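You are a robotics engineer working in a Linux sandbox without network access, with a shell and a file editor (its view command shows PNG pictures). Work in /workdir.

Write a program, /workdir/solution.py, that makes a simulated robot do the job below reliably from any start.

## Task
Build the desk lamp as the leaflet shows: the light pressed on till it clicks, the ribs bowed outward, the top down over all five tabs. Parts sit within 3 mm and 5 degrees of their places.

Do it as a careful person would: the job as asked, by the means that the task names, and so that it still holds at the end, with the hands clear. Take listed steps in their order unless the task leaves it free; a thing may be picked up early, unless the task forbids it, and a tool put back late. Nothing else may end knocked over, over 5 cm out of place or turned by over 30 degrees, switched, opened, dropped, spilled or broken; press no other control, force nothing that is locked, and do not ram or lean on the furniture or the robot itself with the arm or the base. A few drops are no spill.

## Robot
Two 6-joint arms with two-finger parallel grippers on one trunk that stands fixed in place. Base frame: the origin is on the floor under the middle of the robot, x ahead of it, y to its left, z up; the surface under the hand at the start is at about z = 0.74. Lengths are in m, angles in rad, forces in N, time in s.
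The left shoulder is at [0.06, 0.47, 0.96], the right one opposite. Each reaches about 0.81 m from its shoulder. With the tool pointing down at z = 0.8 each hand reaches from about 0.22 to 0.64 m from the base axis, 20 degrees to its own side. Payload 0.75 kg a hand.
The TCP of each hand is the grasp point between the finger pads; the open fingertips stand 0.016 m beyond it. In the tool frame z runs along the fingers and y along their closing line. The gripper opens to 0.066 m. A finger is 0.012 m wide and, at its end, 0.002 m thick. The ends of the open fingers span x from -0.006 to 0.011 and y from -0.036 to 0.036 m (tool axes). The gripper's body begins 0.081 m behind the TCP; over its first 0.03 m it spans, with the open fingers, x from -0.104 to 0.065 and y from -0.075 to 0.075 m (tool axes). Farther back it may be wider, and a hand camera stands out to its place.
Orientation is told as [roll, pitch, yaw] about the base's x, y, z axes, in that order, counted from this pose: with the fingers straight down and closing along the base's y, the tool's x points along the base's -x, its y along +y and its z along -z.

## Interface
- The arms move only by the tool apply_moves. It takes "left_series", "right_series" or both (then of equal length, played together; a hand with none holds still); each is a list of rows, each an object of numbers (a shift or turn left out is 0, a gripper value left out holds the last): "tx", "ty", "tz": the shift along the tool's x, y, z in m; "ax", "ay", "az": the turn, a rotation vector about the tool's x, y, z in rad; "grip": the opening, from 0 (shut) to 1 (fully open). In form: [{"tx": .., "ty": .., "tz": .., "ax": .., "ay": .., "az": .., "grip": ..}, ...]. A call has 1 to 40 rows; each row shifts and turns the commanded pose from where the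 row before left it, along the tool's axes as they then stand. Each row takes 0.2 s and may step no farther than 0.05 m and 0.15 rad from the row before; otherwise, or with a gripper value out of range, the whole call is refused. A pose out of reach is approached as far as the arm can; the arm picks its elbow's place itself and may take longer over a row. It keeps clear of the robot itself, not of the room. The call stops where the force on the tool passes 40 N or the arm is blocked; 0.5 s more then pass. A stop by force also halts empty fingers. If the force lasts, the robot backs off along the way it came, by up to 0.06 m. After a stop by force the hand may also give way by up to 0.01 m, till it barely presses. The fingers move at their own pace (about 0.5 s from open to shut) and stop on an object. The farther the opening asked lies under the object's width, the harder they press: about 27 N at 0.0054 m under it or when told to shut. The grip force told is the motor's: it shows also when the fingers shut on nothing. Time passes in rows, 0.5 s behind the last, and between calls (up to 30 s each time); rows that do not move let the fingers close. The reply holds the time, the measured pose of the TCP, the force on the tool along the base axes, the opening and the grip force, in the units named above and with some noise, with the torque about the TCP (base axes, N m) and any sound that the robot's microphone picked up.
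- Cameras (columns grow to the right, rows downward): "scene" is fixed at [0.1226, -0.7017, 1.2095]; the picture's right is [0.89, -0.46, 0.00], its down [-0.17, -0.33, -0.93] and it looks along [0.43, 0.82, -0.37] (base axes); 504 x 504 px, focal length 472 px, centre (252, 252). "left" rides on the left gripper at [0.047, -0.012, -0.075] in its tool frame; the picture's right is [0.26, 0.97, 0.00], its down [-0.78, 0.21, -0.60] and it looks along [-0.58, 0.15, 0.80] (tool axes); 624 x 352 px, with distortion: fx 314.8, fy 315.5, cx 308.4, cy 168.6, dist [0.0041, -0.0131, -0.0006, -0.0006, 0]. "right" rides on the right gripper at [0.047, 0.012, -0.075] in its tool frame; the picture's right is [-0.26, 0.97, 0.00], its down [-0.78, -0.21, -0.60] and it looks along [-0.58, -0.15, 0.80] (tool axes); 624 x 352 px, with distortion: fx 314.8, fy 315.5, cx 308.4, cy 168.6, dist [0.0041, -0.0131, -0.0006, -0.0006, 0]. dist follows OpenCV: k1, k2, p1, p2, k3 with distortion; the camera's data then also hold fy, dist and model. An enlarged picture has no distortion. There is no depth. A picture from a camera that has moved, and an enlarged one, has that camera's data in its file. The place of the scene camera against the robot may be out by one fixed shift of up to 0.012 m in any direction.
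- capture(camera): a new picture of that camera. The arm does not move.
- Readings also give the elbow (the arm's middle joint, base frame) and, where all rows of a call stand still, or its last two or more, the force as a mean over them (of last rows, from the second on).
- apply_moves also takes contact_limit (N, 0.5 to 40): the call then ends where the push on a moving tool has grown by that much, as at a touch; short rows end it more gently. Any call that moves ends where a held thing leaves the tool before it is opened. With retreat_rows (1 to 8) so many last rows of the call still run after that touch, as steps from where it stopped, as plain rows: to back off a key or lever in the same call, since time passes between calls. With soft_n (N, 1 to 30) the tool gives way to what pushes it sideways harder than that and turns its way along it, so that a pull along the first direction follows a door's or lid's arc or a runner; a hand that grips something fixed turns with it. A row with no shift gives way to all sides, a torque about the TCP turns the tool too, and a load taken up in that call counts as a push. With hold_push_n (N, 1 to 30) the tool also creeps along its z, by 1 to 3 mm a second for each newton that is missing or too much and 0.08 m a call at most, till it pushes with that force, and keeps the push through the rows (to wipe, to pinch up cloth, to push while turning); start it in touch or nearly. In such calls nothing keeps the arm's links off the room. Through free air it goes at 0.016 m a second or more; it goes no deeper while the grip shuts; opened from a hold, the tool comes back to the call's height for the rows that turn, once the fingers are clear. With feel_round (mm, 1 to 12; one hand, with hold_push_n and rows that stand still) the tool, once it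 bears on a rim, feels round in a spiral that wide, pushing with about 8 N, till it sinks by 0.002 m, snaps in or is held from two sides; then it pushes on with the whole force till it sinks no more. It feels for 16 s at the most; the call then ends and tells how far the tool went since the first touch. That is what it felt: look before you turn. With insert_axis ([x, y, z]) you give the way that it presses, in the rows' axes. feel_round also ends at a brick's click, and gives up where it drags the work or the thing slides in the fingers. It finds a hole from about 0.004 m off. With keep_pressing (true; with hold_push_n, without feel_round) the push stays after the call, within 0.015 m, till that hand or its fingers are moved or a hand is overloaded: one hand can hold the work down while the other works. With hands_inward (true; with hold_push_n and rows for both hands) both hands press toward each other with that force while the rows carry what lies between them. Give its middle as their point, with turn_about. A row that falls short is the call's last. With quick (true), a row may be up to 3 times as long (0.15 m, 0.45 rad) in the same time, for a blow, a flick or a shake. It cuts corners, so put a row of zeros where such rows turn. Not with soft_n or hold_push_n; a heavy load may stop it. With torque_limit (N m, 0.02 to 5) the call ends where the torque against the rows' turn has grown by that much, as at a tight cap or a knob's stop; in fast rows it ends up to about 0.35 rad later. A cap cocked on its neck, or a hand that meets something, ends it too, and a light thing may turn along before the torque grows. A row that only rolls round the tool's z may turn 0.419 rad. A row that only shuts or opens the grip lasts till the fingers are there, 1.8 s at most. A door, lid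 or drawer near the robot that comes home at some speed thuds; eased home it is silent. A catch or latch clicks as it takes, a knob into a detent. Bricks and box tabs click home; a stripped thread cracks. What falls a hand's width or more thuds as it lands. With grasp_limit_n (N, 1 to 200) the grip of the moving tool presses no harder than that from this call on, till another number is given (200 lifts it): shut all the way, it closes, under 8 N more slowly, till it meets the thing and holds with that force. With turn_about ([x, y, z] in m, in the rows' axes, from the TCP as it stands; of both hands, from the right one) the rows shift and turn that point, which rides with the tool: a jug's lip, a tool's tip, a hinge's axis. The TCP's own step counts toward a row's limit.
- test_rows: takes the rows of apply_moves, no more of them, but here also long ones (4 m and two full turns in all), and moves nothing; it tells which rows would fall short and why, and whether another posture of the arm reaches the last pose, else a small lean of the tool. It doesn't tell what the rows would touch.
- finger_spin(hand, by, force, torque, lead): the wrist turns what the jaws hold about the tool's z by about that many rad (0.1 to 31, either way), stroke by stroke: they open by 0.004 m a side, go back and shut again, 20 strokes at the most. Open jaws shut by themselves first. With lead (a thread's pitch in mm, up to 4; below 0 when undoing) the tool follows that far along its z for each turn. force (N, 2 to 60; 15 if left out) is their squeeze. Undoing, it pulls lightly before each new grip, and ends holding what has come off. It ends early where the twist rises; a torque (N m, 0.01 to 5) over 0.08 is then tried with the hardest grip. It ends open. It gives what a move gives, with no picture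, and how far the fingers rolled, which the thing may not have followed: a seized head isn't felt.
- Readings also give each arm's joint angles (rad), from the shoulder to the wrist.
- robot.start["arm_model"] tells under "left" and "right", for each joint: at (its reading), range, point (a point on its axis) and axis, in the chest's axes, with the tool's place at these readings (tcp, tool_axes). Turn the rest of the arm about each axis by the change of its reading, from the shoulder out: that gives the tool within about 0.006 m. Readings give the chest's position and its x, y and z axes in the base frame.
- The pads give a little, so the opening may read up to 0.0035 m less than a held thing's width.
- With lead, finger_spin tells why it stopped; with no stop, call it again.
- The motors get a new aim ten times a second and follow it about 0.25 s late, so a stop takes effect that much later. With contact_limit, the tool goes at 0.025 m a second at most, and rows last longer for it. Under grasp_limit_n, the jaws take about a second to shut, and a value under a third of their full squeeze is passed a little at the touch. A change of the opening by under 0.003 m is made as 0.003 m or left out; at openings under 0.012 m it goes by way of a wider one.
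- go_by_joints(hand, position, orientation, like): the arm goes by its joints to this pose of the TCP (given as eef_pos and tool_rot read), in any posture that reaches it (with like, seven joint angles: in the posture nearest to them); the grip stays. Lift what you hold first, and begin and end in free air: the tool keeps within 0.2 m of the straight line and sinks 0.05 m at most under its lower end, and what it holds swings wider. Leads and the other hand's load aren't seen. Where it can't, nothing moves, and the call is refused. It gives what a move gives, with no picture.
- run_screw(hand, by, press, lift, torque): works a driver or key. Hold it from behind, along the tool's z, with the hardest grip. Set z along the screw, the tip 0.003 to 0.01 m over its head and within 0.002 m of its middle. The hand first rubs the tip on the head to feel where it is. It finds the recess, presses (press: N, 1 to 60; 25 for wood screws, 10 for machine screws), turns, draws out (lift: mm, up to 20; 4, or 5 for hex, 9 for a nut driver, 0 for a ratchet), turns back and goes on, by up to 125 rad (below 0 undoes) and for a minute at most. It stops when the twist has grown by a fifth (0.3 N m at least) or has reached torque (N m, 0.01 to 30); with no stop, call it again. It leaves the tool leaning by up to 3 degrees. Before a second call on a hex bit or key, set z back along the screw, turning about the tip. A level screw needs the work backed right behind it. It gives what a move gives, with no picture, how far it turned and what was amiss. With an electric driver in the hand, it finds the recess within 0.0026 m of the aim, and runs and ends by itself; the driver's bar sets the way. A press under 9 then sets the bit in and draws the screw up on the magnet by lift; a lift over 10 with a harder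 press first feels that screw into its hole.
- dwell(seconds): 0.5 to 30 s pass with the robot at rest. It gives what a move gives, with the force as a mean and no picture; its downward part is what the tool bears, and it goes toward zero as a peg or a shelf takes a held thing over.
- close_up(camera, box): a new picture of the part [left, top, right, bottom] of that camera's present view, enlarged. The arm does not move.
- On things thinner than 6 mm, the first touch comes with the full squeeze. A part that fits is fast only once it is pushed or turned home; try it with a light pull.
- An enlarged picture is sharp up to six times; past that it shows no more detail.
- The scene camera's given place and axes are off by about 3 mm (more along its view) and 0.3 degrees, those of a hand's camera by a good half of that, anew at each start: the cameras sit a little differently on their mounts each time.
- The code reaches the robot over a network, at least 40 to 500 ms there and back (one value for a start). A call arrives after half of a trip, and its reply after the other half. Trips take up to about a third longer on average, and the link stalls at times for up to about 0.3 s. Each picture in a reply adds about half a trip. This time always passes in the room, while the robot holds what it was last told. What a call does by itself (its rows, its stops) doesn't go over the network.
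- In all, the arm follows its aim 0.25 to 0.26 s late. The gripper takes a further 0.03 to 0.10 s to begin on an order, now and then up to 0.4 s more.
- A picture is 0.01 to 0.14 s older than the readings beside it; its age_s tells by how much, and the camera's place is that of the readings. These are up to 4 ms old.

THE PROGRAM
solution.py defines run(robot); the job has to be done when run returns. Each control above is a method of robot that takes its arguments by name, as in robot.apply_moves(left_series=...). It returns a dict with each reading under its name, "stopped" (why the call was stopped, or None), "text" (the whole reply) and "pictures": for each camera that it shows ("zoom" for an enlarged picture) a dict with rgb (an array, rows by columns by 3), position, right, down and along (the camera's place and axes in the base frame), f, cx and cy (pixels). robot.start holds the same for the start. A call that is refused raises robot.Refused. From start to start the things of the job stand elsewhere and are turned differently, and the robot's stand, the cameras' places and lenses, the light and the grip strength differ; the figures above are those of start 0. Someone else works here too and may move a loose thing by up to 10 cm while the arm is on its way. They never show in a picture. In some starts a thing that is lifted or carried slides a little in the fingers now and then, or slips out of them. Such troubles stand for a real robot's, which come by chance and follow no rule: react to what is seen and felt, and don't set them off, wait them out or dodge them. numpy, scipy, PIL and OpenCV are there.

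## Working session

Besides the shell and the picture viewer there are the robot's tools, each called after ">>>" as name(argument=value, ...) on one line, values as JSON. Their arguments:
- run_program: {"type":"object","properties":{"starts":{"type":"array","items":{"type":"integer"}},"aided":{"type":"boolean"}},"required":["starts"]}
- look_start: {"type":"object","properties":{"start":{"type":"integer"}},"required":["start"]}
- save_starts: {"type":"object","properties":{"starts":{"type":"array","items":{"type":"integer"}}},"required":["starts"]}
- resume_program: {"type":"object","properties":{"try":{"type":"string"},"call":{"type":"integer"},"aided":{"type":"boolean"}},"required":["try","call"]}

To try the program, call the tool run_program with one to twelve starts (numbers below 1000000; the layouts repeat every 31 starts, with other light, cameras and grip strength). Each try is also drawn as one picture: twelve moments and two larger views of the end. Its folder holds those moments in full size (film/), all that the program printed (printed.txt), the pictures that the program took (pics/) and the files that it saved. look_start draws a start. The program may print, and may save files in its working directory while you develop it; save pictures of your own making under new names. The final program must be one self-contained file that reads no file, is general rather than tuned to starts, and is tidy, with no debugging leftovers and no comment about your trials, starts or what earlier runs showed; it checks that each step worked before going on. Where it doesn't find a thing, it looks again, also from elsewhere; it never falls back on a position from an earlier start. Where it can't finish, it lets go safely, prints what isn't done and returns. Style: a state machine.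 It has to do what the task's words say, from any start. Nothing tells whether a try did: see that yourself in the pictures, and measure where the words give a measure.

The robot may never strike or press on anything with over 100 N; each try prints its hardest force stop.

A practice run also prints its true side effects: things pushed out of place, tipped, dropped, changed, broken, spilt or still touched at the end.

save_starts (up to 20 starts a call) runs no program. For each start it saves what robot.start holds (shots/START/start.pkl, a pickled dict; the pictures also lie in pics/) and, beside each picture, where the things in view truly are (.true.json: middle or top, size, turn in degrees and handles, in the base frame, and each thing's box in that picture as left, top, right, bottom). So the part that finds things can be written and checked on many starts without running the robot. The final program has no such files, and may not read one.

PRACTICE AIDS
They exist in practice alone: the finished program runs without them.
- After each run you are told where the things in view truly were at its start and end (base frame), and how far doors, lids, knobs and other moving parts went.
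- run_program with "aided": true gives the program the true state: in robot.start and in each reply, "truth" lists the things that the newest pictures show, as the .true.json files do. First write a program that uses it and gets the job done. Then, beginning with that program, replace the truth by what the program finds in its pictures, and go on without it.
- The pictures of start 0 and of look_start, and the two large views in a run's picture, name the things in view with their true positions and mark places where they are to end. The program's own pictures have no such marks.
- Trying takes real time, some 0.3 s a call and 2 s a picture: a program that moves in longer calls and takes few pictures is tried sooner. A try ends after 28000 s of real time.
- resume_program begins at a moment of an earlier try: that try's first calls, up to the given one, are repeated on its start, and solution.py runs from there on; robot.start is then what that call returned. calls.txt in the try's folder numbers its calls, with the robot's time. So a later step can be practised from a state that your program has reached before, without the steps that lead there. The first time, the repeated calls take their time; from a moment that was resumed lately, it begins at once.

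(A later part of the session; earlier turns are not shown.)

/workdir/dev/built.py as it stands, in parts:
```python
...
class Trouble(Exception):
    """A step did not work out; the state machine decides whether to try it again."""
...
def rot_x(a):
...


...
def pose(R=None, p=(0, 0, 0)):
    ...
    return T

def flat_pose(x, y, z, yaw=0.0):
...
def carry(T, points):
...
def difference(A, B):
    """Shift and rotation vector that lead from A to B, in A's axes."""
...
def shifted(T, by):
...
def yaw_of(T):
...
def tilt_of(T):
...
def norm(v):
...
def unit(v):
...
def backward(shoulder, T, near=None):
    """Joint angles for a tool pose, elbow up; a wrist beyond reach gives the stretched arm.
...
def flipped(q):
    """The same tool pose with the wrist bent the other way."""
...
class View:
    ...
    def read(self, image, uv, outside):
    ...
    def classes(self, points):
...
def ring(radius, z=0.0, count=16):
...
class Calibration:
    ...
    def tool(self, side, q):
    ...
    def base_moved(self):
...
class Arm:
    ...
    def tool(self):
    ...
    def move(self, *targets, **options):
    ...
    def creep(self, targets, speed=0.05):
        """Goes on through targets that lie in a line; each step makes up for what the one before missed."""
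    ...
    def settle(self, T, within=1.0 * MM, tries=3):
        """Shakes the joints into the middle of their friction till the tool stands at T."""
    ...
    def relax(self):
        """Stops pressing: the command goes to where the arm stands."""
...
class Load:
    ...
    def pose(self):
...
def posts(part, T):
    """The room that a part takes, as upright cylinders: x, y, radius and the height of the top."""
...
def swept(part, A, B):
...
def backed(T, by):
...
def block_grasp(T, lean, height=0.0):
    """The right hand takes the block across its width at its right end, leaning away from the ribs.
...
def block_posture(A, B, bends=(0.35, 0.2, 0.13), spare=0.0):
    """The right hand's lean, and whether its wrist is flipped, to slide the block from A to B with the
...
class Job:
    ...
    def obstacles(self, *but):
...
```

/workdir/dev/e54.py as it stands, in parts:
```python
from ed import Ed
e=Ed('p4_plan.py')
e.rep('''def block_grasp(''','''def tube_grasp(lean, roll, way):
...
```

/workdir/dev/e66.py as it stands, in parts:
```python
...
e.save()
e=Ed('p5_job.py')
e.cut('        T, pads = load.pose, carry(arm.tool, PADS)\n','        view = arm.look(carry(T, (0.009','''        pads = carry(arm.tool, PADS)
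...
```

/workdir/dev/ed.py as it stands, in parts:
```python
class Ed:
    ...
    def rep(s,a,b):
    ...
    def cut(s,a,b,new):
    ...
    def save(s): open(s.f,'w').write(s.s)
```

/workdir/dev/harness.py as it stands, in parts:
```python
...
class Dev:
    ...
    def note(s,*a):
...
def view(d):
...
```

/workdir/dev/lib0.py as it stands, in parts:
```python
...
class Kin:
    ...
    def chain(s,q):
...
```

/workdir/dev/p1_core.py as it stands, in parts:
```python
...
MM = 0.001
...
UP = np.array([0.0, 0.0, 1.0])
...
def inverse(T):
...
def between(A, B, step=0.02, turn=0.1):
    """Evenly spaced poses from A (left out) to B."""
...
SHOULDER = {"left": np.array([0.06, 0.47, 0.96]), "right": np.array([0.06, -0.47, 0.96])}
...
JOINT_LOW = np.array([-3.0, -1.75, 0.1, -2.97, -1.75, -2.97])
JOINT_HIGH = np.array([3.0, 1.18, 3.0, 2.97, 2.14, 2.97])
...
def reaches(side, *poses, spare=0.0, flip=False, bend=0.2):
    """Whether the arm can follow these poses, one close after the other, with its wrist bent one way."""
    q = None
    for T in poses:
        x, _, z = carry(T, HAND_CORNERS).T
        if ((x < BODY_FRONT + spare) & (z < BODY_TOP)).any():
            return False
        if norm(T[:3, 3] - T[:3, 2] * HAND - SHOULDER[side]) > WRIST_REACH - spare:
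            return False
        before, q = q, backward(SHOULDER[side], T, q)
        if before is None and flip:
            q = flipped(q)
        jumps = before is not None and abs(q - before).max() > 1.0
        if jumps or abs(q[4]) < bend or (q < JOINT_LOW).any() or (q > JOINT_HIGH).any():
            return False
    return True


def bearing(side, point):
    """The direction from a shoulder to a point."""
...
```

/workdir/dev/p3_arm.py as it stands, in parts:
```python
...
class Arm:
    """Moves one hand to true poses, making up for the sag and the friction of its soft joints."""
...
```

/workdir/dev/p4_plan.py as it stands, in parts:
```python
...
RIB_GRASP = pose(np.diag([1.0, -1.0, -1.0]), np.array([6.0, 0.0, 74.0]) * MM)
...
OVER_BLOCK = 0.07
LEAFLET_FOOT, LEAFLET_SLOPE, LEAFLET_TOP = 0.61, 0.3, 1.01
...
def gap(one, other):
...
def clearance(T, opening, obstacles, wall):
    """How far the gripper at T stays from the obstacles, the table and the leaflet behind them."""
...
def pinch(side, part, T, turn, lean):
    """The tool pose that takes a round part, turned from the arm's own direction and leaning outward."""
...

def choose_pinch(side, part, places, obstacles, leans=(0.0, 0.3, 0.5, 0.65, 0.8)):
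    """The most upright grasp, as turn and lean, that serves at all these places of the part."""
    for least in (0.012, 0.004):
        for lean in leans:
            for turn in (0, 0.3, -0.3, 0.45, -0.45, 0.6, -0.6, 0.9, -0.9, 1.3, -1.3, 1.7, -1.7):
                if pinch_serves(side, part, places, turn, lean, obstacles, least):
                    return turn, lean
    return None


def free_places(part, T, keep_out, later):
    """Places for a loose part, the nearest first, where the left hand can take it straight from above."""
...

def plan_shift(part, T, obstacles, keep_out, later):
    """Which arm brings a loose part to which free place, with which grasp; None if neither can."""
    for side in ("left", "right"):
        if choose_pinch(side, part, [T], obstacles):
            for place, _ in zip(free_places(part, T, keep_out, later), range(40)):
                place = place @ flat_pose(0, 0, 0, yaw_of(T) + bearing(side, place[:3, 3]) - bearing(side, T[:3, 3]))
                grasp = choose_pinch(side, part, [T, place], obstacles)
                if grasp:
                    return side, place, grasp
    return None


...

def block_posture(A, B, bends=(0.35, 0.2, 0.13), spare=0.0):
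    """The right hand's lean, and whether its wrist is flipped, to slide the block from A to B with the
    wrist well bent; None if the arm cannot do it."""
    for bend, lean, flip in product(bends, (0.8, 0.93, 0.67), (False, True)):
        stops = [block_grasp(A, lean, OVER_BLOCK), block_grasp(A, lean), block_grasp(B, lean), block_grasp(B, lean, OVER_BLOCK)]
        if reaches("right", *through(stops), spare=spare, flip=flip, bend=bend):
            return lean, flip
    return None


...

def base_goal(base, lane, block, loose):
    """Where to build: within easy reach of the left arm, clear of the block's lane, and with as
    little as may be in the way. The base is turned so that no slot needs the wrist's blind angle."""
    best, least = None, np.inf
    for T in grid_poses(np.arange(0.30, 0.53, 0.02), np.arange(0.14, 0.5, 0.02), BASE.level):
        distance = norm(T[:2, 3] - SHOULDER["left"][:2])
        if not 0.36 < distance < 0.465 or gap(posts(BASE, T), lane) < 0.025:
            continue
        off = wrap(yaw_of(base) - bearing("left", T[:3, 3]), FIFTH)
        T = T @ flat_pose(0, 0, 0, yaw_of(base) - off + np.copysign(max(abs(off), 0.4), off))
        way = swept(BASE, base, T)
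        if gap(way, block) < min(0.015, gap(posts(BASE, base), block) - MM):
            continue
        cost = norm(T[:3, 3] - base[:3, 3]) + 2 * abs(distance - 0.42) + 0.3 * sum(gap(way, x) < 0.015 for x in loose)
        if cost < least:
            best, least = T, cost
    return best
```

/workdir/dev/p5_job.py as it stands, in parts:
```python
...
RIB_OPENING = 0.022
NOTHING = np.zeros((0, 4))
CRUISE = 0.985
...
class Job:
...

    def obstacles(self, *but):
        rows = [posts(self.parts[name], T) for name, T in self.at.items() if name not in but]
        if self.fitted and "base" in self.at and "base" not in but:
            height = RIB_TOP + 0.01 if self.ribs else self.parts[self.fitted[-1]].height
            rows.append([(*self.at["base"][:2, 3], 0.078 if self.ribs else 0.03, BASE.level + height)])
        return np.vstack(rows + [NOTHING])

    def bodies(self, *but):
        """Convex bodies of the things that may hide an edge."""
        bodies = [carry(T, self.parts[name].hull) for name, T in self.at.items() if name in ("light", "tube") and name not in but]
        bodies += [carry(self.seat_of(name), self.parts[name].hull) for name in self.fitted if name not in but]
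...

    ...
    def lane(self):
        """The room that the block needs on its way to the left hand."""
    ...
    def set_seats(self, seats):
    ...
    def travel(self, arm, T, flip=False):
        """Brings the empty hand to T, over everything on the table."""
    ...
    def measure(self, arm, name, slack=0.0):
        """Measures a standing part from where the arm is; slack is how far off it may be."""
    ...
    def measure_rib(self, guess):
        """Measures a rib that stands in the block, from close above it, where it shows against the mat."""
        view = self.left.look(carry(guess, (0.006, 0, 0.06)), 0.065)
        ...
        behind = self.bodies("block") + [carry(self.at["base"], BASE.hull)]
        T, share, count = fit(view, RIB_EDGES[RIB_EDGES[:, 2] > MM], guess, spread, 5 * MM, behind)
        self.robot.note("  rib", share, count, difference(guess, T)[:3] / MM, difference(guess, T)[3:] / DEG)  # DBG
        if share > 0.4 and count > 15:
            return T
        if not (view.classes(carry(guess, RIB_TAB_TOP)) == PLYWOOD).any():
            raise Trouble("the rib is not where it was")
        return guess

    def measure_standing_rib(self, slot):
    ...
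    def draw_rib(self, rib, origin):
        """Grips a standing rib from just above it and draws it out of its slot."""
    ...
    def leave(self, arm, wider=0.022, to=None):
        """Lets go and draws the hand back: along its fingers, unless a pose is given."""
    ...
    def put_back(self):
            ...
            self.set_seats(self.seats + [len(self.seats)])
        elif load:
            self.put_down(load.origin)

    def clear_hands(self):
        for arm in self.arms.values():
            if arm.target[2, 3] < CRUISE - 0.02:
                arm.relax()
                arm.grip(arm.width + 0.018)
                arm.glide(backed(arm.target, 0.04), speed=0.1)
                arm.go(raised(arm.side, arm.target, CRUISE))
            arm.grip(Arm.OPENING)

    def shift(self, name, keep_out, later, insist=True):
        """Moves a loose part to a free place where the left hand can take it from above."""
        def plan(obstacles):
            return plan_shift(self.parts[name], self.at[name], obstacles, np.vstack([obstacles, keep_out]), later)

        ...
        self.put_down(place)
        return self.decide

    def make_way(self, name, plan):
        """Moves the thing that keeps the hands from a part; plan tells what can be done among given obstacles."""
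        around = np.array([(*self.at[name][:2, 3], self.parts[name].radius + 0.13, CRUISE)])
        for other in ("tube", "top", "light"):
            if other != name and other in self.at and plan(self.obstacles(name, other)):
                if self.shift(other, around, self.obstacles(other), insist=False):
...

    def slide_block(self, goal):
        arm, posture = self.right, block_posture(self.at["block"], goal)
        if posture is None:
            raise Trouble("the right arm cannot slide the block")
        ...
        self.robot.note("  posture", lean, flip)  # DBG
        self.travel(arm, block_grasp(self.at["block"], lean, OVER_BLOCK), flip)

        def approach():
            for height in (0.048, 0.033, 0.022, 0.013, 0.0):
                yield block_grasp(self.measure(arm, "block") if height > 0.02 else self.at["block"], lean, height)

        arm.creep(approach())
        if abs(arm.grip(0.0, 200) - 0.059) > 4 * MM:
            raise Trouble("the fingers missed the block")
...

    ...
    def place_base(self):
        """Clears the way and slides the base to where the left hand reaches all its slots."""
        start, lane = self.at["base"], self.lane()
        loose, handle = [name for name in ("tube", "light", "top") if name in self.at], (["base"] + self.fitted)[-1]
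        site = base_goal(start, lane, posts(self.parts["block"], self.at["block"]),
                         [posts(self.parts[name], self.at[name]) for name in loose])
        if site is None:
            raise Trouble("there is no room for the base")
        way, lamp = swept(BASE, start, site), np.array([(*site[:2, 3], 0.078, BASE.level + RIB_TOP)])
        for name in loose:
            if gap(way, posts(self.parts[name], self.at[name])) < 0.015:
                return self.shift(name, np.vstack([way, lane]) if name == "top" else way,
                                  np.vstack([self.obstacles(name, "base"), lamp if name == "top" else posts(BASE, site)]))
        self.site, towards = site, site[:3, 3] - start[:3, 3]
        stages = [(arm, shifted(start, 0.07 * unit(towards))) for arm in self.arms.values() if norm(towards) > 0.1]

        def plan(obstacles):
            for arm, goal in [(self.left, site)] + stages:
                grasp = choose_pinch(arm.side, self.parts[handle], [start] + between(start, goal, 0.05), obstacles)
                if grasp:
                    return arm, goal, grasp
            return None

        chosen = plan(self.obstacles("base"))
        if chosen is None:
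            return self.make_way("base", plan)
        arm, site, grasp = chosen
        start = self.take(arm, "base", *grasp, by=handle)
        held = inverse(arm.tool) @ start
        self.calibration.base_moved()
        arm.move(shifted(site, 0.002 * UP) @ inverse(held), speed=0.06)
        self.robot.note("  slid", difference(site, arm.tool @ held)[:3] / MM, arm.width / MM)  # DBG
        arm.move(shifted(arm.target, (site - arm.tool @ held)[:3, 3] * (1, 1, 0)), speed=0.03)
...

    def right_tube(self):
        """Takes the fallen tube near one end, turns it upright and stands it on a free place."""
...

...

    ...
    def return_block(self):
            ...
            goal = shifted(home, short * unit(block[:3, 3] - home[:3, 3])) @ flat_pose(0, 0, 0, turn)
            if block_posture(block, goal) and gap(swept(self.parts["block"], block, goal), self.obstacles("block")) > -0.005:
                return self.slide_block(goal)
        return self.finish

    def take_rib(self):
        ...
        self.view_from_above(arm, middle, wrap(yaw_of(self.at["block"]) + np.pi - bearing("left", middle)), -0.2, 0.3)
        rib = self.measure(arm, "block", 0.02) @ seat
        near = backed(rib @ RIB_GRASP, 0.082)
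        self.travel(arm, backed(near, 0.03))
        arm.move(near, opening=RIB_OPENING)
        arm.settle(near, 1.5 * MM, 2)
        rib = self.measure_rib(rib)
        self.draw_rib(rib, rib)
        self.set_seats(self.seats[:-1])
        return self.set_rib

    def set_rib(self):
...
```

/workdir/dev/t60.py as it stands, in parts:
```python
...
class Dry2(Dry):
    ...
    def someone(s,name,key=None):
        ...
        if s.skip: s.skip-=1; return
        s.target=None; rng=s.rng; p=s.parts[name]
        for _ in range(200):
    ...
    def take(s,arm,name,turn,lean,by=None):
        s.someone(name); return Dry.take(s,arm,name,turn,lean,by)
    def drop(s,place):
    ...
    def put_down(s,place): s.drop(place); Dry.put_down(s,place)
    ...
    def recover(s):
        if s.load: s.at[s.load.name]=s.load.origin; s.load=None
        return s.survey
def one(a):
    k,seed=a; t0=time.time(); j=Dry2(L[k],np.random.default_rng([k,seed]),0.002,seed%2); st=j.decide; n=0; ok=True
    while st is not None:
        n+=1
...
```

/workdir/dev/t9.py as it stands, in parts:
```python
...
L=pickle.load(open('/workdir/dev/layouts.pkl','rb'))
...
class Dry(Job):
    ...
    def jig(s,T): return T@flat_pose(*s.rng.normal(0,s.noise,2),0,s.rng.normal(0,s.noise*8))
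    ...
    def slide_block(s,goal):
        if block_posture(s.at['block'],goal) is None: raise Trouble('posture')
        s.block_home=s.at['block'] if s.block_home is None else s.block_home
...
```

```bash
cd /workdir/dev; cat ed.py; cat > e70.py <<'E'
from ed import Ed
e=Ed('p5_job.py')
e.rep('''        """Measures a rib that stands in the block, from close above it, where it shows against the mat."""''',
'''        """Measures a rib that stands or leans in the block, from close above it, where it shows against the mat."""''')
e.rep('''        T, share, count = fit(view, RIB_EDGES[RIB_EDGES[:, 2] > MM], guess, spread, 5 * MM, behind)
''','''        fits = [fit(view, RIB_EDGES[RIB_EDGES[:, 2] > MM], guess @ pose(rot_x(lean)), spread, 5 * MM, behind)
                for lean in (0.0, 0.08, -0.08, 0.16, -0.16)]
        T, share, count = max(fits, key=lambda result: result[2] - 30 * tilt_of(result[0]))
''')
e.rep('''        if share > 0.4 and count > 15:
            return T
        if not (view.classes(carry(guess, RIB_TAB_TOP)) == PLYWOOD).any():
            raise Trouble("the rib is not where it was")
        return guess
''','''        if share < 0.35 or count < 15:
            raise Trouble("the rib is not where it was")
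        return T
''')
e.rep('''        rib = self.measure(arm, "block", 0.02) @ seat
        near = backed(rib @ RIB_GRASP, 0.082)
        self.travel(arm, backed(near, 0.03))
        arm.move(near, opening=RIB_OPENING)
        arm.settle(near, 1.5 * MM, 2)
        rib = self.measure_rib(rib)
        self.draw_rib(rib, rib)
        self.set_seats(self.seats[:-1])
        return self.set_rib
''','''        rib = slot = self.measure(arm, "block", 0.02) @ seat
        self.travel(arm, backed(rib @ RIB_GRASP, 0.112))
        for _ in range(3):
            near = backed(rib @ RIB_GRASP, 0.082)
            arm.move(near, opening=RIB_OPENING)
            arm.settle(near, 1.5 * MM, 2)
            rib = self.measure_rib(rib)
            if abs(difference(near, backed(rib @ RIB_GRASP, 0.082))[1]) < 4.5 * MM:
                self.draw_rib(rib, slot)
                self.set_seats(self.seats[:-1])
                return self.set_rib
        raise Trouble("the fingers do not get over the rib")
''')
e.rep('''        self.travel(arm, block_grasp(self.at["block"], lean, OVER_BLOCK), flip)

        def approach():
            for height in (0.048, 0.033, 0.022, 0.013, 0.0):
                yield block_grasp(self.measure(arm, "block") if height > 0.02 else self.at["block"], lean, height)

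        arm.creep(approach())
        if abs''','''        self.travel(arm, block_grasp(self.at["block"], lean, OVER_BLOCK), flip)
        self.straddle_block(lean)
        if abs''')
e.rep('''    def slide_block(self, goal):
''','''    def straddle_block(self, lean):
        """Lowers the open right fingers on both sides of the block, where they have little room to spare."""
        arm = self.right

        def approach():
            for height in (0.048, 0.033, 0.022):
                yield block_grasp(self.measure(arm, "block"), lean, height)
            yield block_grasp(self.at["block"], lean, 0.013)
            if abs(difference(arm.target, arm.tool)[1]) < 2.5 * MM:
                yield block_grasp(self.at["block"], lean)

        for _ in range(4):
            arm.creep(approach())
            if arm.tool[2, 3] < block_grasp(self.at["block"], lean)[2, 3] + 7 * MM:
                return
            arm.relax()
            arm.move(block_grasp(self.at["block"], lean, OVER_BLOCK), speed=0.09)
        raise Trouble("the fingers do not go down beside the block")

    def slide_block(self, goal):
''')
e.save()
E
python3 e70.py; sleep 400; cat t60.out | tail -n +9
```

```text
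class Ed:
    def __init__(s,f): s.f=f; s.s=open(f).read()
    def rep(s,a,b):
        assert s.s.count(a)>=1,('missing',a); s.s=s.s.replace(a,b)
    def cut(s,a,b,new):
        assert s.s.count(a)==1,('count',s.s.count(a),a)
        i=s.s.index(a); j=s.s.index(b,i) if b else len(s.s); s.s=s.s[:i]+new+s.s[j:]
    def save(s): open(s.f,'w').write(s.s)
27,22 False base:l(0,0.0) light:l(-0.3,0.3)> light:l(0,0.0) [base@[0.52 0.23]] FAIL the hands cannot get at the light FAIL the hands cannot get at the light 8s
24,26 False top:l(0,0.0)> [base@[0.33 0.1 ]] base:l(0,0.0) light:l(0,0.3)> tube:l(0.3,0.8)> K BLOCK AWAY 2s
15,27 False tube:l(0,0.0) [fell tube@[0.4  0.31]] right:l> tube:l(0,0.0)> base:l(0,0.0) light:l(0,0.5)> light:l(0,0.0) [base@[0.48 0.18]] FAIL the hands cannot get at the light FAIL the hands cannot get at the light 13s
1,29 False top:l(0,0.0)> base:l(0,0.3) [light@[0.65 0.01]] FAIL the hands cannot get at the light FAIL the hands cannot get at the light 8s
16,32 False base:l(0,0.0) light:l(-0.6,0.65)> light:l(0,0.0) [base@[0.49 0.26]] FAIL the hands cannot get at the light FAIL the hands cannot get at the light 8s
23,33 False light:l(0,0.0)> base:l(0,0.3) light:l(-0.3,0.0) [base@[0.46 0.36]] FAIL the hands cannot get at the light FAIL the hands cannot get at the light 7s
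```

```bash
cd /workdir/dev; sleep 120; cat t60.out | tail -n +15; cat > t62.py <<'E'
from t60 import *
k,seed=map(int,sys.argv[1].split(','))
j=Dry2(L[k],np.random.default_rng([k,seed]),0.002,seed%2); st=j.decide
def show(): print(st.__name__,{n:np.r_[T[:2,3]*1000,np.degrees(yaw_of(T))].round().astype(int).tolist() for n,T in j.at.items()})
while st is not None and j.troubles<1:
    if st.__name__ not in('decide','take_rib'): show()
    try: st=st()
    except Trouble as e:
        print(e); j.troubles+=str(e) not in('moved','slip'); st=j.recover
print(j.out)
E
python3 t62.py 24,26; python3 t62.py 24,9; python3 t62.py 1,14; python3 t62.py 10,17
```

```text
20,36 False top:l(0,0.0)> base:l(-0.3,0.5) light:l(0.6,0.0) [base@[0.45 0.24]] FAIL the hands cannot get at the light FAIL the hands cannot get at the light 9s
0,39 False base:l(0,0.0) light:l(0,0.3)> light:l(0.3,0.0) [base@[0.5 0.2]] FAIL the hands cannot get at the light FAIL the hands cannot get at the light 8s
place_base {'base': [373, 76, 75], 'light': [336, -96, -28], 'tube': [520, -104, 72], 'top': [367, 283, -60], 'block': [438, -284, -144]}
place_base {'base': [373, 76, 75], 'light': [336, -96, -28], 'tube': [520, -104, 72], 'block': [438, -284, -144], 'top': [354, 400, -42]}
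moved
recover {'base': [331, 96, 84], 'light': [336, -96, -28], 'tube': [520, -104, 72], 'block': [438, -284, -144], 'top': [354, 400, -42]}
survey {'base': [331, 96, 84], 'light': [336, -96, -28], 'tube': [520, -104, 72], 'block': [438, -284, -144], 'top': [354, 400, -42]}
place_base {'base': [331, 96, 84], 'light': [335, -95, -28], 'tube': [519, -102, 72], 'block': [437, -283, -143], 'top': [354, 400, -43]}
take_part {'base': [420, 240, 84], 'light': [335, -95, -28], 'tube': [519, -102, 72], 'block': [437, -283, -143], 'top': [354, 400, -43]}
take_part {'base': [420, 240, 84], 'tube': [519, -102, 72], 'block': [437, -283, -143], 'top': [354, 400, -43], 'light': [280, -22, -30]}
press_light {'base': [420, 240, 84], 'tube': [519, -102, 72], 'block': [437, -283, -143], 'top': [354, 400, -43]}
take_part {'base': [420, 240, 84], 'tube': [519, -102, 72], 'block': [437, -283, -143], 'top': [354, 400, -43]}
take_part {'base': [420, 240, 84], 'block': [437, -283, -143], 'top': [354, 400, -43], 'tube': [400, 48, 74]}
set_round {'base': [420, 240, 84], 'block': [437, -283, -143], 'top': [354, 400, -43]}
fetch_block {'base': [420, 240, 84], 'block': [437, -283, -143], 'top': [354, 400, -43]}
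take_part {'base': [420, 240, 84], 'block': [353, 99, -142], 'top': [354, 400, -43]}
set_round {'base': [420, 240, 84], 'block': [353, 99, -142]}
return_block {'base': [420, 240, 84], 'block': [353, 99, -142]}
finish {'base': [420, 240, 84], 'block': [353, 99, -142]}
['top:l(0,0.0)>', '[base@[0.33 0.1 ]]', 'base:l(0,0.0)', 'light:l(0,0.3)>', 'tube:l(0.3,0.8)>', 'K', 'BLOCK AWAY']
place_base {'base': [369, 68, 75], 'light': [339, -95, -28], 'tube': [520, -103, 72], 'top': [363, 285, -60], 'block': [434, -281, -144]}
moved
recover {'base': [369, 68, 75], 'light': [339, -95, -28], 'tube': [520, -103, 72], 'top': [345, 379, -62], 'block': [434, -281, -144]}
survey {'base': [369, 68, 75], 'light': [339, -95, -28], 'tube': [520, -103, 72], 'top': [345, 379, -62], 'block': [434, -281, -144]}
place_base {'base': [367, 67, 74], 'light': [341, -95, -29], 'tube': [519, -103, 72], 'top': [345, 377, -62], 'block': [434, -282, -143]}
take_part {'base': [420, 240, 74], 'light': [341, -95, -29], 'tube': [519, -103, 72], 'top': [345, 377, -62], 'block': [434, -282, -143]}
take_part {'base': [420, 240, 74], 'tube': [519, -103, 72], 'top': [345, 377, -62], 'block': [434, -282, -143], 'light': [279, -24, -32]}
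press_light {'base': [420, 240, 74], 'tube': [519, -103, 72], 'top': [345, 377, -62], 'block': [434, -282, -143]}
take_part {'base': [420, 240, 74], 'tube': [519, -103, 72], 'top': [345, 377, -62], 'block': [434, -282, -143]}
take_part {'base': [420, 240, 74], 'top': [345, 377, -62], 'block': [434, -282, -143], 'tube': [409, 48, 73]}
set_round {'base': [420, 240, 74], 'top': [345, 377, -62], 'block': [434, -282, -143]}
fetch_block {'base': [420, 240, 74], 'top': [345, 377, -62], 'block': [434, -282, -143]}
take_part {'base': [420, 240, 74], 'top': [345, 377, -62], 'block': [349, 100, -142]}
set_round {'base': [420, 240, 74], 'block': [349, 100, -142]}
slip
recover {'base': [420, 240, 74], 'block': [349, 100, -142], 'top': [363, 389, 37]}
survey {'base': [420, 240, 74], 'block': [349, 100, -142], 'top': [363, 389, 37]}
take_part {'base': [417, 242, 74], 'block': [348, 102, -141], 'top': [364, 388, 38]}
set_round {'base': [417, 242, 74], 'block': [348, 102, -141]}
return_block {'base': [417, 242, 74], 'block': [348, 102, -141]}
finish {'base': [417, 242, 74], 'block': [348, 102, -141]}
['[top@[0.34 0.38]]', 'base:l(0,0.0)', 'light:l(0,0.3)>', 'tube:l(0.3,0.8)>', 'K', 'top:l(1.7,0.0)', '[drop top@[0.36 0.39]]', 'BLOCK AWAY']
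place_base {'base': [532, 80, -177], 'light': [587, -47, 157], 'tube': [359, 115, -179], 'top': [458, 291, -170], 'block': [455, -246, 168]}
place_base {'base': [532, 80, -177], 'light': [587, -47, 157], 'tube': [359, 115, -179], 'block': [455, -246, 168], 'top': [511, 427, -153]}
moved
recover {'base': [561, 45, 164], 'light': [587, -47, 157], 'tube': [359, 115, -179], 'block': [455, -246, 168], 'top': [511, 427, -153]}
survey {'base': [561, 45, 164], 'light': [587, -47, 157], 'tube': [359, 115, -179], 'block': [455, -246, 168], 'top': [511, 427, -153]}
place_base {'base': [565, 45, 165], 'light': [587, -46, 157], 'tube': [362, 115, -177], 'block': [457, -244, 166], 'top': [513, 429, -153]}
the hands cannot get at the light
['top:l(0,0.0)>', '[base@[0.56 0.05]]']
place_base {'base': [625, 91, 140], 'light': [354, 177, 6], 'tube': [449, 9, 8], 'top': [419, 365, -178], 'block': [462, -182, 145]}
place_base {'base': [625, 91, 140], 'tube': [449, 9, 8], 'top': [419, 365, -178], 'block': [462, -182, 145], 'light': [279, 123, -7]}
moved
recover {'base': [648, 42, 150], 'tube': [449, 9, 8], 'top': [419, 365, -178], 'block': [462, -182, 145], 'light': [279, 123, -7]}
survey {'base': [648, 42, 150], 'tube': [449, 9, 8], 'top': [419, 365, -178], 'block': [462, -182, 145], 'light': [279, 123, -7]}
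place_base {'base': [651, 43, 152], 'tube': [448, 11, 8], 'top': [417, 365, -179], 'block': [459, -182, 146], 'light': [277, 122, -6]}
slip
recover {'base': [651, 43, 152], 'tube': [448, 11, 8], 'block': [459, -182, 146], 'light': [277, 122, -6], 'top': [432, 392, 165]}
survey {'base': [651, 43, 152], 'tube': [448, 11, 8], 'block': [459, -182, 146], 'light': [277, 122, -6], 'top': [432, 392, 165]}
place_base {'base': [651, 41, 152], 'tube': [448, 10, 9], 'block': [458, -178, 147], 'light': [274, 123, -9], 'top': [430, 393, 167]}
the hands cannot get at the base
['light:l(0,0.0)>', '[base@[0.65 0.04]]', 'top:l(0,0.0)', '[drop top@[0.43 0.39]]']
```

```bash
cd /workdir/dev; cat > t63.py <<'E'
from t60 import *
for k,seed in ((24,26),(24,9),(24,1)):
    j=Dry2(L[k],np.random.default_rng([k,seed]),0.002,seed%2); st=j.decide
    while st!=j.return_block:
        try: st=st()
        except Trouble as e: st=j.recover
    block,home=j.at['block'],j.block_home
    print(gap(posts(j.parts['block'],block),j.obstacles('block')),block_posture(block,block),block_posture(home,home))
    for short, turn in product((0.0, 0.015), (0.0, 0.15, -0.15)):
        goal = shifted(home, short * unit(block[:3, 3] - home[:3, 3])) @ flat_pose(0, 0, 0, turn)
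        print('  ',block_posture(block, goal), gap(swept(j.parts["block"], block, goal), j.obstacles("block")))
E
python3 t63.py; cat t60.out | tail -n +17
```

```text
0.023604774301181228 None (0.8, False)
   None 0.023604774301181228
   None 0.023604774301181228
   None 0.023604774301181228
   None 0.023604774301181228
   None 0.023604774301181228
   None 0.023604774301181228
0.02500708764915803 None (0.8, False)
   None 0.02500708764915803
   None 0.02500708764915803
   None 0.02500708764915803
   None 0.02500708764915803
   None 0.02500708764915803
   None 0.02500708764915803
0.022632707891511686 None (0.8, False)
   None 0.022632707891511686
   None 0.022632707891511686
   None 0.022632707891511686
   None 0.022632707891511686
   None 0.022632707891511686
   None 0.022632707891511686
1,40 False top:l(0,0.0)> [base@[0.52 0.03]] FAIL the hands cannot get at the light FAIL the hands cannot get at the light 8s
10,40 False light:l(0,0.0)> base:l(0.3,0.5) light:l(0.9,0.0) [base@[0.32 0.13]] FAIL the hands cannot get at the light FAIL the hands cannot get at the light 13s
```

```bash
cd /workdir/dev; cat >> t63.py <<'E'
    for lean in (0.8,0.93,0.67):
        for h in (OVER_BLOCK,0):
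            T=block_grasp(block,lean,h); q=backward(SHOULDER['right'],T)
            print(lean,h,q,flipped(q),norm(T[:3, 3] - T[:3, 2] * HAND - SHOULDER['right']),carry(T,HAND_CORNERS)[:,[0,2]][carry(T,HAND_CORNERS)[:,0].argmin()]*1000)
    break
E
python3 t63.py | tail -6
```

```text
0.8 0.07 [ 0.65  1.08  0.75  0.81  1.41 -1.77] [ 0.65  1.08  0.75 -2.33 -1.41  1.37] 0.5833142730002262 [403.45 925.31]
0.8 0 [ 0.69  1.22  0.71  0.84  1.31 -1.82] [ 0.69  1.22  0.71 -2.3  -1.31  1.32] 0.5859896141411748 [386.04 855.31]
0.93 0.07 [ 0.62  1.12  0.74  0.94  1.44 -1.84] [ 0.62  1.12  0.74 -2.2  -1.44  1.31] 0.5839767119003783 [411.66 917.62]
0.93 0 [ 0.66  1.27  0.68  0.96  1.35 -1.88] [ 0.66  1.27  0.68 -2.18 -1.35  1.26] 0.5882820251709712 [394.26 847.62]
0.67 0.07 [ 0.68  1.05  0.74  0.68  1.39 -1.7 ] [ 0.68  1.05  0.74 -2.46 -1.39  1.44] 0.5838833768267151 [394.69 931.22]
0.67 0 [ 0.73  1.18  0.72  0.7   1.28 -1.74] [ 0.73  1.18  0.72 -2.44 -1.28  1.41] 0.585349922505484 [377.28 861.22]
```

```bash
cd /workdir/dev; cat t60.out | tail -n +19; cp p4_plan.py old_p4_v4.py; cp p5_job.py old_p5_v4.py; cat > e71.py <<'E'
from ed import Ed
e=Ed('p1_core.py')
e.rep('''(q < JOINT_LOW).any() or (q > JOINT_HIGH).any():''','''(q < JOINT_LOW + 2 * spare).any() or (q > JOINT_HIGH - 2 * spare).any():''')
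e.save()
e=Ed('p4_plan.py')
e.rep("leans=(0.0, 0.3, 0.5, 0.65, 0.8)","leans=(0.0, 0.3, 0.5, 0.65, 0.8, 0.95)")
e.rep('''def plan_shift(part, T,''','''def facing(side, T, place):
    """The place, turned so that a part brought there from T faces the arm as it did."""
    return place @ flat_pose(0, 0, 0, yaw_of(T) + bearing(side, place[:3, 3]) - bearing(side, T[:3, 3]))


def plan_shift(part, T,''')
e.rep('''                place = place @ flat_pose(0, 0, 0, yaw_of(T) + bearing(side, place[:3, 3]) - bearing(side, T[:3, 3]))
                grasp = choose_pinch(side, part, [T, place], obstacles)
                if grasp:
                    return side, place, grasp
''','''                grasp = choose_pinch(side, part, [T, facing(side, T, place)], obstacles)
                if grasp:
                    return side, facing(side, T, place), grasp
''')
e.rep('''def base_goal(base,''','''def steps_aside(base, obstacles):
    """Places near by to which the base can be slid without brushing past anything, the roomiest first."""
    least = min(0.015, gap(posts(BASE, base), obstacles) - MM)
    places = [shifted(base, step) for step in chain(ring(45), ring(90))]
    places = [T for T in places if 0.3 < T[0, 3] < LEAFLET_FOOT and gap(swept(BASE, base, T), obstacles) > least]
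    return sorted(places, key=lambda T: 2 * norm(T[:3, 3] - SHOULDER["left"]) - min(0.05, gap(posts(BASE, T), obstacles)) * 5)


def base_goal(base,''')
e.save()
e=Ed('p5_job.py')
e.rep('''        elif load:
            self.put_down(load.origin)
''','''        elif load:
            self.put_down(self.resting_place())

    def resting_place(self):
        """Where the carried round part came from, unless the base may since have been pushed there."""
        load, part, obstacles = self.load, self.parts[self.load.name], self.obstacles()
        unsure = np.array([(*self.at["base"][:2, 3], BASE.radius + 0.09, CRUISE)])
        if load.arm is self.left and gap(posts(part, load.origin), unsure) < 0.02:
            for place in free_places(part, load.origin, np.vstack([obstacles, unsure]), obstacles):
                place = facing("left", load.origin, place)
                grasp = place @ inverse(load.held)
                if reaches("left", grasp) and clearance(grasp, Arm.OPENING, obstacles, LEAFLET_FOOT) > 0.012:
                    return place
        return load.origin
''')
e.rep('''                    return self.decide
        block = self.at["block"]
''','''                    return self.decide
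        if name != "base" and not self.ribs:
            others = self.obstacles(name, "base")
            if plan(others) and self.step_aside(lambda T: plan(np.vstack([others, self.lamp_posts(T)]))):
                return self.decide
        block = self.at["block"]
''')
e.rep('''    def straddle_block(self, lean):''','''    def base_grasp(self, arm, goal, obstacles):
        start = self.at["base"]
        return choose_pinch(arm.side, self.parts[self.base_handle()], [start] + between(start, goal, 0.05), obstacles)

    def base_handle(self):
        """The part by which the base is taken: its own hub, or what has been put over that."""
        return (["base"] + self.fitted)[-1]

    def slide_base(self, arm, goal, grasp):
        start = self.take(arm, "base", *grasp, by=self.base_handle())
        held = inverse(arm.tool) @ start
        self.calibration.base_moved()
        arm.move(shifted(goal, 0.002 * UP) @ inverse(held), speed=0.06)
        self.robot.note("  slid", difference(goal, arm.tool @ held)[:3] / MM, arm.width / MM)  # DBG
        arm.move(shifted(arm.target, (goal - arm.tool @ held)[:3, 3] * (1, 1, 0)), speed=0.03)
        self.robot.note("  slid", difference(goal, arm.tool @ held)[:3] / MM, arm.width / MM)  # DBG
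        self.at["base"] = flat_pose(*(arm.tool @ held)[:2, 3], BASE.level, yaw_of(goal))
        self.leave(arm)
        return self.decide

    def step_aside(self, serves):
        """Slides the base a little way, to a place that serves; None if there is none."""
        obstacles = self.obstacles("base")
        for goal, arm in product(steps_aside(self.at["base"], obstacles), self.arms.values()):
            grasp = self.base_grasp(arm, goal, obstacles)
            if grasp and serves(goal):
                return self.slide_base(arm, goal, grasp)
        return None

    def straddle_block(self, lean):''')
e.cut('''    def obstacles(self, *but):''','''    def bodies(self''','''    def lamp_posts(self, T):
        """The room that the base takes at T, with what is on it."""
        height = RIB_TOP + 0.01 if self.ribs else self.parts[self.fitted[-1]].height if self.fitted else 0.0
        return np.vstack([posts(BASE, T), (*T[:2, 3], 0.078 if self.ribs else 0.03, BASE.level + height)])

    def obstacles(self, *but):
        return np.vstack([NOTHING] + [self.lamp_posts(T) if name == "base" else posts(self.parts[name], T)
                                      for name, T in self.at.items() if name not in but])

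''')
e.cut('''        start, lane = self.at["base"], self.lane()''','''    def right_tube''','''        start, lane = self.at["base"], self.lane()
        loose = {name: posts(self.parts[name], self.at[name]) for name in ("tube", "light", "top") if name in self.at}

        def site_from(T):
            return base_goal(T, lane, posts(self.parts["block"], self.at["block"]), loose.values())

        site = site_from(start)
        if site is None:
            if self.step_aside(lambda T: site_from(T) is not None):
                return self.decide
            raise Trouble("there is no room for the base")
        way, lamp = swept(BASE, start, site), np.array([(*site[:2, 3], 0.078, BASE.level + RIB_TOP)])
        for name in loose:
            if gap(way, loose[name]) < 0.015:
                return self.shift(name, np.vstack([way, lane]) if name == "top" else way,
                                  np.vstack([self.obstacles(name, "base"), lamp if name == "top" else posts(BASE, site)]))
        self.site, towards = site, site[:3, 3] - start[:3, 3]
        stages = [(arm, shifted(start, 0.07 * unit(towards))) for arm in self.arms.values() if norm(towards) > 0.1]

        def plan(obstacles):
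            for arm, goal in [(self.left, site)] + stages:
                grasp = self.base_grasp(arm, goal, obstacles)
                if grasp:
                    return arm, goal, grasp
            return None

        chosen = plan(self.obstacles("base"))
        return self.slide_base(*chosen) if chosen else self.make_way("base", plan)

''')
e.save()
E
python3 e71.py
python3 - <<'E'
import re
s=open('/workdir/dev/t60.py').read()
s=s.replace('''        if s.load: s.at[s.load.name]=s.load.origin; s.load=None
''','''        if s.load:
            base=s.at['base']; s.at['base']=s.believed; s.load.held=inverse(s.grasp)@s.load.origin; P=s.resting_place(); s.at['base']=base
            if gap(posts(s.parts[s.load.name],P),s.obstacles())<0.003: s.out.append('FAIL ON BASE'); s.troubles+=5
            s.at[s.load.name]=P; s.load=None
''')
s=s.replace("s.someone(name); return","s.someone(name); s.grasp=pinch(arm.side,s.parts[by or name],s.at[name],turn,lean); return")
s=s.replace("s.target=None; rng=s.rng;","s.believed=s.at['base']; s.target=None; rng=s.rng;")
open('/workdir/dev/t60.py','w').write(s)
E
python3 t60.py list $(grep -o '^[0-9]*,[0-9]*' t60.out) 24,1 19,2
```

```text
19,40 False top:l(0,0.0)> base:l(0,0.3) light:l(0.9,0.5)> light:l(-1.7,0.0) [base@[0.49 0.28]] FAIL the hands cannot get at the light FAIL the hands cannot get at the light 10s
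15,5 True tube:l(0,0.0) [drop tube@[0.42 0.3 ]] tube:l(0,0.0)> base:l(0,0.0) light:l(0,0.5)> light:l(0.3,0.0) [base@[0.46 0.19]] base:l(0,0.0) K K 5s
18,5 True tube:l(0,0.0)> light:l(0,0.0)> base:l(-0.45,0.5) light:l(0,0.0) [base@[0.33 0.2 ]] tube:l(0,0.0)> base:l(0,0.0) K top:l(-0.45,0.0) [drop top@[0.58 0.35]] K 7s
17,10 True base:l(0,0.0) light:l(0,0.5)> light:l(0,0.0) [base@[0.46 0.2 ]] base:l(0,0.0) K K 3s
24,9 False [top@[0.34 0.38]] base:l(0,0.0) light:l(0,0.3)> tube:l(0.3,0.8)> K top:l(1.7,0.0) [drop top@[0.36 0.39]] BLOCK AWAY 5s
26,13 False base:l(0,0.3) light:l(0,0.5)> tube:l(0,0.65) [fell tube@[0.65 0.06]] FAIL the hands cannot get at the tube FAIL the hands cannot get at the tube 7s
1,14 False top:l(0,0.0)> [base@[0.56 0.05]] FAIL the hands cannot get at the light FAIL the hands cannot get at the light 15s
10,17 True light:l(0,0.0)> [base@[0.65 0.04]] top:l(0,0.0) [drop top@[0.43 0.39]] base:l(-0.3,0.95) base:l(0.45,0.5) tube:l(0,0.3)> K K 6s
27,22 True base:l(0,0.0) light:l(-0.3,0.3)> light:l(0,0.0) [base@[0.52 0.23]] top:l(-0.6,0.0)> base:l(0,0.0) tube:l(0,0.3)> K K 3s
24,26 False top:l(0,0.0)> [base@[0.33 0.1 ]] base:l(0,0.0) light:l(0,0.3)> tube:l(0.3,0.8)> K BLOCK AWAY 4s
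15,27 True tube:l(0,0.0) [fell tube@[0.4  0.31]] right:l> tube:l(0,0.0)> base:l(0,0.0) light:l(0,0.5)> light:l(0,0.0) [base@[0.48 0.18]] base:l(0,0.0) K K 3s
1,29 False top:l(0,0.0)> base:l(0,0.3) [light@[0.65 0.01]] FAIL the hands cannot get at the light FAIL the hands cannot get at the light 15s
16,32 True base:l(0,0.0) light:l(-0.6,0.65)> light:l(0,0.0) [base@[0.49 0.26]] base:l(0,0.0) K K 2s
23,33 True light:l(0,0.0)> base:l(0,0.3) light:l(-0.3,0.0) [base@[0.46 0.36]] K K 2s
20,36 True top:l(0,0.0)> base:l(-0.3,0.5) light:l(0.6,0.0) [base@[0.45 0.24]] base:l(0,0.0) K K 2s
0,39 True base:l(0,0.0) light:l(0,0.3)> light:l(0.3,0.0) [base@[0.5 0.2]] base:l(0,0.0) tube:l(0,0.5) [fell tube@[0.5 0.1]] right:l> K top:l(-0.45,0.3)> K 2s
1,12 True top:l(0,0.0)> base:l(0,0.3) K [light@[0.64 0.02]] tube:l(0,0.0)> light:l(0.3,0.95)> K K 63s
10,40 True light:l(0,0.0)> base:l(0.3,0.5) light:l(0.9,0.0) [base@[0.32 0.13]] base:l(0,0.0) tube:l(0,0.3)> K K 3s
1,40 True top:l(0,0.0)> [base@[0.52 0.03]] base:l(0,0.3) base:l(0,0.0) light:r(-0.45,0.5)> K K 17s
19,40 True top:l(0,0.0)> base:l(0,0.3) light:l(0.9,0.5)> light:l(-1.7,0.0) [base@[0.49 0.28]] tube:l(0,0.3)> K K 15s
24,1 True top:l(0,0.0)> base:l(0,0.0) [light@[ 0.32 -0.02]] tube:l(0.3,0.8) [drop tube@[ 0.52 -0.11]] tube:l(0.3,0.95)> K K 4s
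19,2 True top:l(0,0.0)> base:l(0,0.3) light:l(-0.3,0.5)> light:l(0,0.0) [base@[0.5 0.2]] base:l(0,0.0) tube:l(0,0.3)> K K 10s
bad 5 of 21
```

```bash
cd /workdir/dev; python3 t63.py | tail -13; python3 - <<'E'
import pickle,glob
s=pickle.load(open(sorted(glob.glob('/workdir/shots/*/start.pkl'))[0],'rb'))
for j in s['arm_model']['right']['joints'] if 'joints' in s['arm_model']['right'] else s['arm_model']['right'].items(): print(j)
E
```

```text
0.023604774301181228 None (0.8, False)
   None 0.023604774301181228
   None 0.023604774301181228
   None 0.023604774301181228
   None 0.023604774301181228
   None 0.023604774301181228
   None 0.023604774301181228
0.8 0.07 [ 0.65  1.08  0.75  0.81  1.41 -1.77] [ 0.65  1.08  0.75 -2.33 -1.41  1.37] 0.5833142730002262 [403.45 925.31]
0.8 0 [ 0.69  1.22  0.71  0.84  1.31 -1.82] [ 0.69  1.22  0.71 -2.3  -1.31  1.32] 0.5859896141411748 [386.04 855.31]
0.93 0.07 [ 0.62  1.12  0.74  0.94  1.44 -1.84] [ 0.62  1.12  0.74 -2.2  -1.44  1.31] 0.5839767119003783 [411.66 917.62]
0.93 0 [ 0.66  1.27  0.68  0.96  1.35 -1.88] [ 0.66  1.27  0.68 -2.18 -1.35  1.26] 0.5882820251709712 [394.26 847.62]
0.67 0.07 [ 0.68  1.05  0.74  0.68  1.39 -1.7 ] [ 0.68  1.05  0.74 -2.46 -1.39  1.44] 0.5838833768267151 [394.69 931.22]
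0.67 0 [ 0.73  1.18  0.72  0.7   1.28 -1.74] [ 0.73  1.18  0.72 -2.44 -1.28  1.41] 0.585349922505484 [377.28 861.22]
('at', [0.58905, 0.17191, 0.0, 1.5022, -0.00087, 1.48789, 0.58259])
('range', [[-3.05433, 3.05433], [-1.81514, 1.22173], [0.0, 0.0], [0.03491, 3.10669], [-3.05433, 3.05433], [-1.8326, 2.19911], [-3.05433, 3.05433]])
('point', [[0.06, -0.47, -0.0481], [0.06, -0.47, 0.0], [0.06, -0.47, 0.0], [0.1515, -0.4089, 0.2854], [0.3169, -0.2983, 0.2647], [0.3996, -0.2431, 0.2544], [0.3978, -0.2443, 0.1497]])
('axis', [[0.0, 0.0, 1.0], [-0.5556, 0.8314, 0.0], [0.0, 0.0, 0.0], [-0.5556, 0.8314, 0.0], [0.827, 0.5527, -0.1032], [-0.5557, 0.8314, -0.0009], [-0.0165, -0.0121, -0.9998]])
('slides', [False, False, False, False, False, False, False])
('tcp', [0.3964, -0.2455, 0.0547])
('tool_axes', [[-0.9999, -0.0057, 0.0157], [-0.0059, 0.9999, -0.012], [-0.0157, -0.0121, -0.9998]])
```

```bash
cd /workdir/dev; cat > e72.py <<'E'
from ed import Ed
e=Ed('p4_plan.py')
e.rep('''def block_posture(A, B, bends=(0.35, 0.2, 0.13), spare=0.0):''','''def block_posture(A, B, bends=(0.35, 0.2, 0.13), spare=0.0, empty=False):''')
e.rep('''    for bend, lean, flip in product(bends, (0.8, 0.93, 0.67), (False, True)):''','''    for bend, lean, flip in product(bends, (0.8, 0.93, 0.67) + (0.5,) * empty, (False, True)):''')
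e.save()
e=Ed('p5_job.py')
e.rep('''block_posture(self.at["block"], goal)
''','''block_posture(self.at["block"], goal, empty=not self.seats)
''')
e.rep('''            if block_posture(block, goal) and gap(swept(self.parts["block"], block, goal), self.obstacles("block")) > -0.005:
''','''            room = gap(swept(self.parts["block"], block, goal), self.obstacles("block"))
            if room > -0.005 and block_posture(block, goal, empty=True):
''')
e.save()
E
python3 e72.py; sed -i "s/block_posture(s.at\['block'\],goal) is None/block_posture(s.at['block'],goal,empty=not s.seats) is None/" t9.py
cat > t64.py <<'E'
from t60 import *
k,seed=map(int,sys.argv[1].split(','))
j=Dry2(L[k],np.random.default_rng([k,seed]),0.002,seed%2); st=j.decide
while True:
    try: st=st()
    except Trouble as e:
        if str(e) not in('moved','slip'): break
        st=j.recover
print({n:np.r_[T[:2,3]*1000,np.degrees(yaw_of(T))].round().astype(int).tolist() for n,T in j.at.items()})
ob=j.obstacles('base')
for T in steps_aside(j.at['base'],ob): print(T[:2,3],[j.base_grasp(a,T,ob) for a in j.arms.values()],[choose_pinch(s,PUCK,[j.at['light']],np.vstack([j.obstacles('light','base'),posts(BASE,T)])) for s in SHOULDER])
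print([choose_pinch(s,PUCK,[j.at['light']],j.obstacles('light','base')) for s in SHOULDER])
E
python3 t60.py list 24,9 24,26; python3 t64.py 1,14
```

```text
24,9 True [top@[0.34 0.38]] base:l(0,0.0) light:l(0,0.3)> tube:l(0.3,0.8)> K top:l(1.7,0.0) [drop top@[0.36 0.39]] K 2s
24,26 True top:l(0,0.0)> [base@[0.33 0.1 ]] base:l(0,0.0) light:l(0,0.3)> tube:l(0.3,0.8)> K K 2s
bad 0 of 2
{'base': [565, 45, 165], 'light': [587, -46, 157], 'tube': [362, 115, -177], 'block': [457, -244, 166], 'top': [513, 429, -153]}
[0.53 0.13] [(0, 0.5), None] [None, None]
[0.5  0.11] [(-0.45, 0.5), None] [None, None]
[0.57 0.13] [(0, 0.5), None] [None, None]
[0.48 0.04] [(-0.9, 0.65), (-0.3, 0.8)] [None, None]
[0.48 0.08] [(-0.9, 0.65), (0, 0.8)] [None, None]
[0.6  0.13] [(0, 0.5), None] [None, None]
[0.55 0.09] [(0, 0.5), None] [None, None]
[0.53 0.08] [(0, 0.5), (-0.3, 0.8)] [None, None]
[0.57 0.09] [(0, 0.5), None] [None, None]
[0.52 0.06] [(0, 0.5), (-0.3, 0.8)] [None, None]
[0.58 0.09] [(0, 0.5), None] [None, None]
[0.52 0.04] [(0, 0.5), (-0.3, 0.8)] [None, None]
[0.6  0.08] [(0, 0.5), None] [None, None]
[0.61 0.06] [(0, 0.5), None] [None, None]
[None, None]
```

```bash
cd /workdir/dev; cat > e73.py <<'E'
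from ed import Ed
e=Ed('p5_job.py')
e.rep('''        if name != "base" and not self.ribs:
            others = self.obstacles(name, "base")
            if plan(others) and self.step_aside(lambda T: plan(np.vstack([others, self.lamp_posts(T)]))):
                return self.decide
''','''        room = posts(self.parts[name], self.at[name])
        if name != "base" and not self.ribs and gap(posts(BASE, self.at["base"]), room) < 0.04:
            if self.step_aside(lambda T: gap(posts(BASE, T), room) > 0.05):
                return self.decide
''')
e.save()
E
python3 e73.py; python3 t60.py list 1,14 1,40 1,29; cat > t65.py <<'E'
from t60 import *
for seed in range(6):
    j=Dry2(L[6],np.random.default_rng(seed),0.002,0); j.target=None; j.at['base']=j.jig(flat_pose(0.545,0.079,BASE.level,1.3)); st=j.decide
    try:
        while st: st=st()
    except Trouble as e: print(e)
    print(j.out)
E
python3 t65.py; nohup python3 t60.py 0 60 > t60b.out 2>&1 &
```

```text
1,40 True top:l(0,0.0)> [base@[0.52 0.03]] base:l(0,0.3) base:l(0,0.0) light:r(-0.45,0.5)> K K 6s
1,14 True top:l(0,0.0)> [base@[0.56 0.05]] base:l(0,0.5) base:l(0,0.0) K light:r(0,0.5)> light:l(1.7,0.3)> K K 10s
1,29 False top:l(0,0.0)> base:l(0,0.3) [light@[0.65 0.01]] FAIL the hands cannot get at the light FAIL the hands cannot get at the light 7s
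bad 1 of 3
['base:l(-0.9,0.3)', 'base:l(-0.9,0.3)', 'K', 'K']
['base:l(-0.9,0.3)', 'base:l(-0.9,0.3)', 'K', 'K']
['base:l(-0.9,0.8)', 'base:l(0,0.0)', 'K', 'K']
['base:l(-0.9,0.3)', 'base:l(-0.9,0.3)', 'K', 'K']
['base:l(-0.9,0.8)', 'base:l(0,0.0)', 'K', 'K']
['base:l(-0.9,0.8)', 'base:l(-0.9,0.3)', 'K', 'K']
```

```bash
cd /workdir/dev; cat cfg.py; ./cfg.py resume=059_start99:place_base:1; cat cfg.json
```

```text
#!/usr/bin/env python3
"""cfg.py key=value ... ; resume=run:state picks the last checkpoint of that state"""
import sys,json,glob
c={'resume':{}}
for a in sys.argv[1:]:
    k,v=a.split('=',1)
    if k=='resume':
        for item in v.split(','):
            run,state,*i=item.split(':'); f=sorted(glob.glob(f'/workdir/runs/{run}/ck_*_{state}.pkl'))[int(i[0]) if i else -1]
            c['resume'][run.split('start')[1].split('_')[0]]=f; print(run,'call',int(f.split('ck_')[1][:4]))
    else:
        try: c[k]=json.loads(v)
        except: c[k]=v
json.dump(c,open('/workdir/dev/cfg.json','w'))
059_start99 call 88
{"resume": {"99": "/workdir/runs/059_start99/ck_0088_place_base.pkl"}}
```

>>> resume_program(try="059_start99", call=88)

```text
start 99: the program ran to its end; ended at 774 s after 364 calls; force stops 0; side effects: none; picture: runs/060_start99/film.png
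truly, at the start (base frame, m): lamp base middle [0.619, 0.098, 0.756], turned 81.0 degrees; shade tube middle [0.385, 0.279, 0.795], turned -164.0 degrees; plywood rib middle [0.42, 0.1, 0.816], turned 148.0 degrees; plywood rib middle [0.396, 0.061, 0.816], turned 148.0 degrees; plywood rib middle [0.372, 0.021, 0.816], turned 148.0 degrees; plywood rib middle [0.348, -0.018, 0.816], turned 148.0 degrees; plywood rib middle [0.323, -0.057, 0.816], turned 148.0 degrees; lamp top middle [0.591, 0.644, 0.753], turned 50.0 degrees; puck light middle [0.271, 0.311, 0.753], turned -42.0 degrees; slotted block middle [0.378, 0.018, 0.75], turned -122.0 degrees
truly, at the end (base frame, m): lamp base middle [0.493, 0.305, 0.756], turned 91.0 degrees; shade tube middle [0.493, 0.305, 0.82], turned -154.0 degrees; plywood rib middle [0.511, 0.253, 0.82], turned -71.0 degrees; plywood rib middle [0.449, 0.272, 0.82], turned -143.0 degrees; plywood rib middle [0.448, 0.337, 0.82], turned 145.0 degrees; plywood rib middle [0.509, 0.358, 0.82], turned 73.0 degrees; plywood rib middle [0.548, 0.307, 0.82], turned 1.0 degrees; lamp top middle [0.494, 0.305, 0.892], turned -53.0 degrees
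The lamp is built.
```

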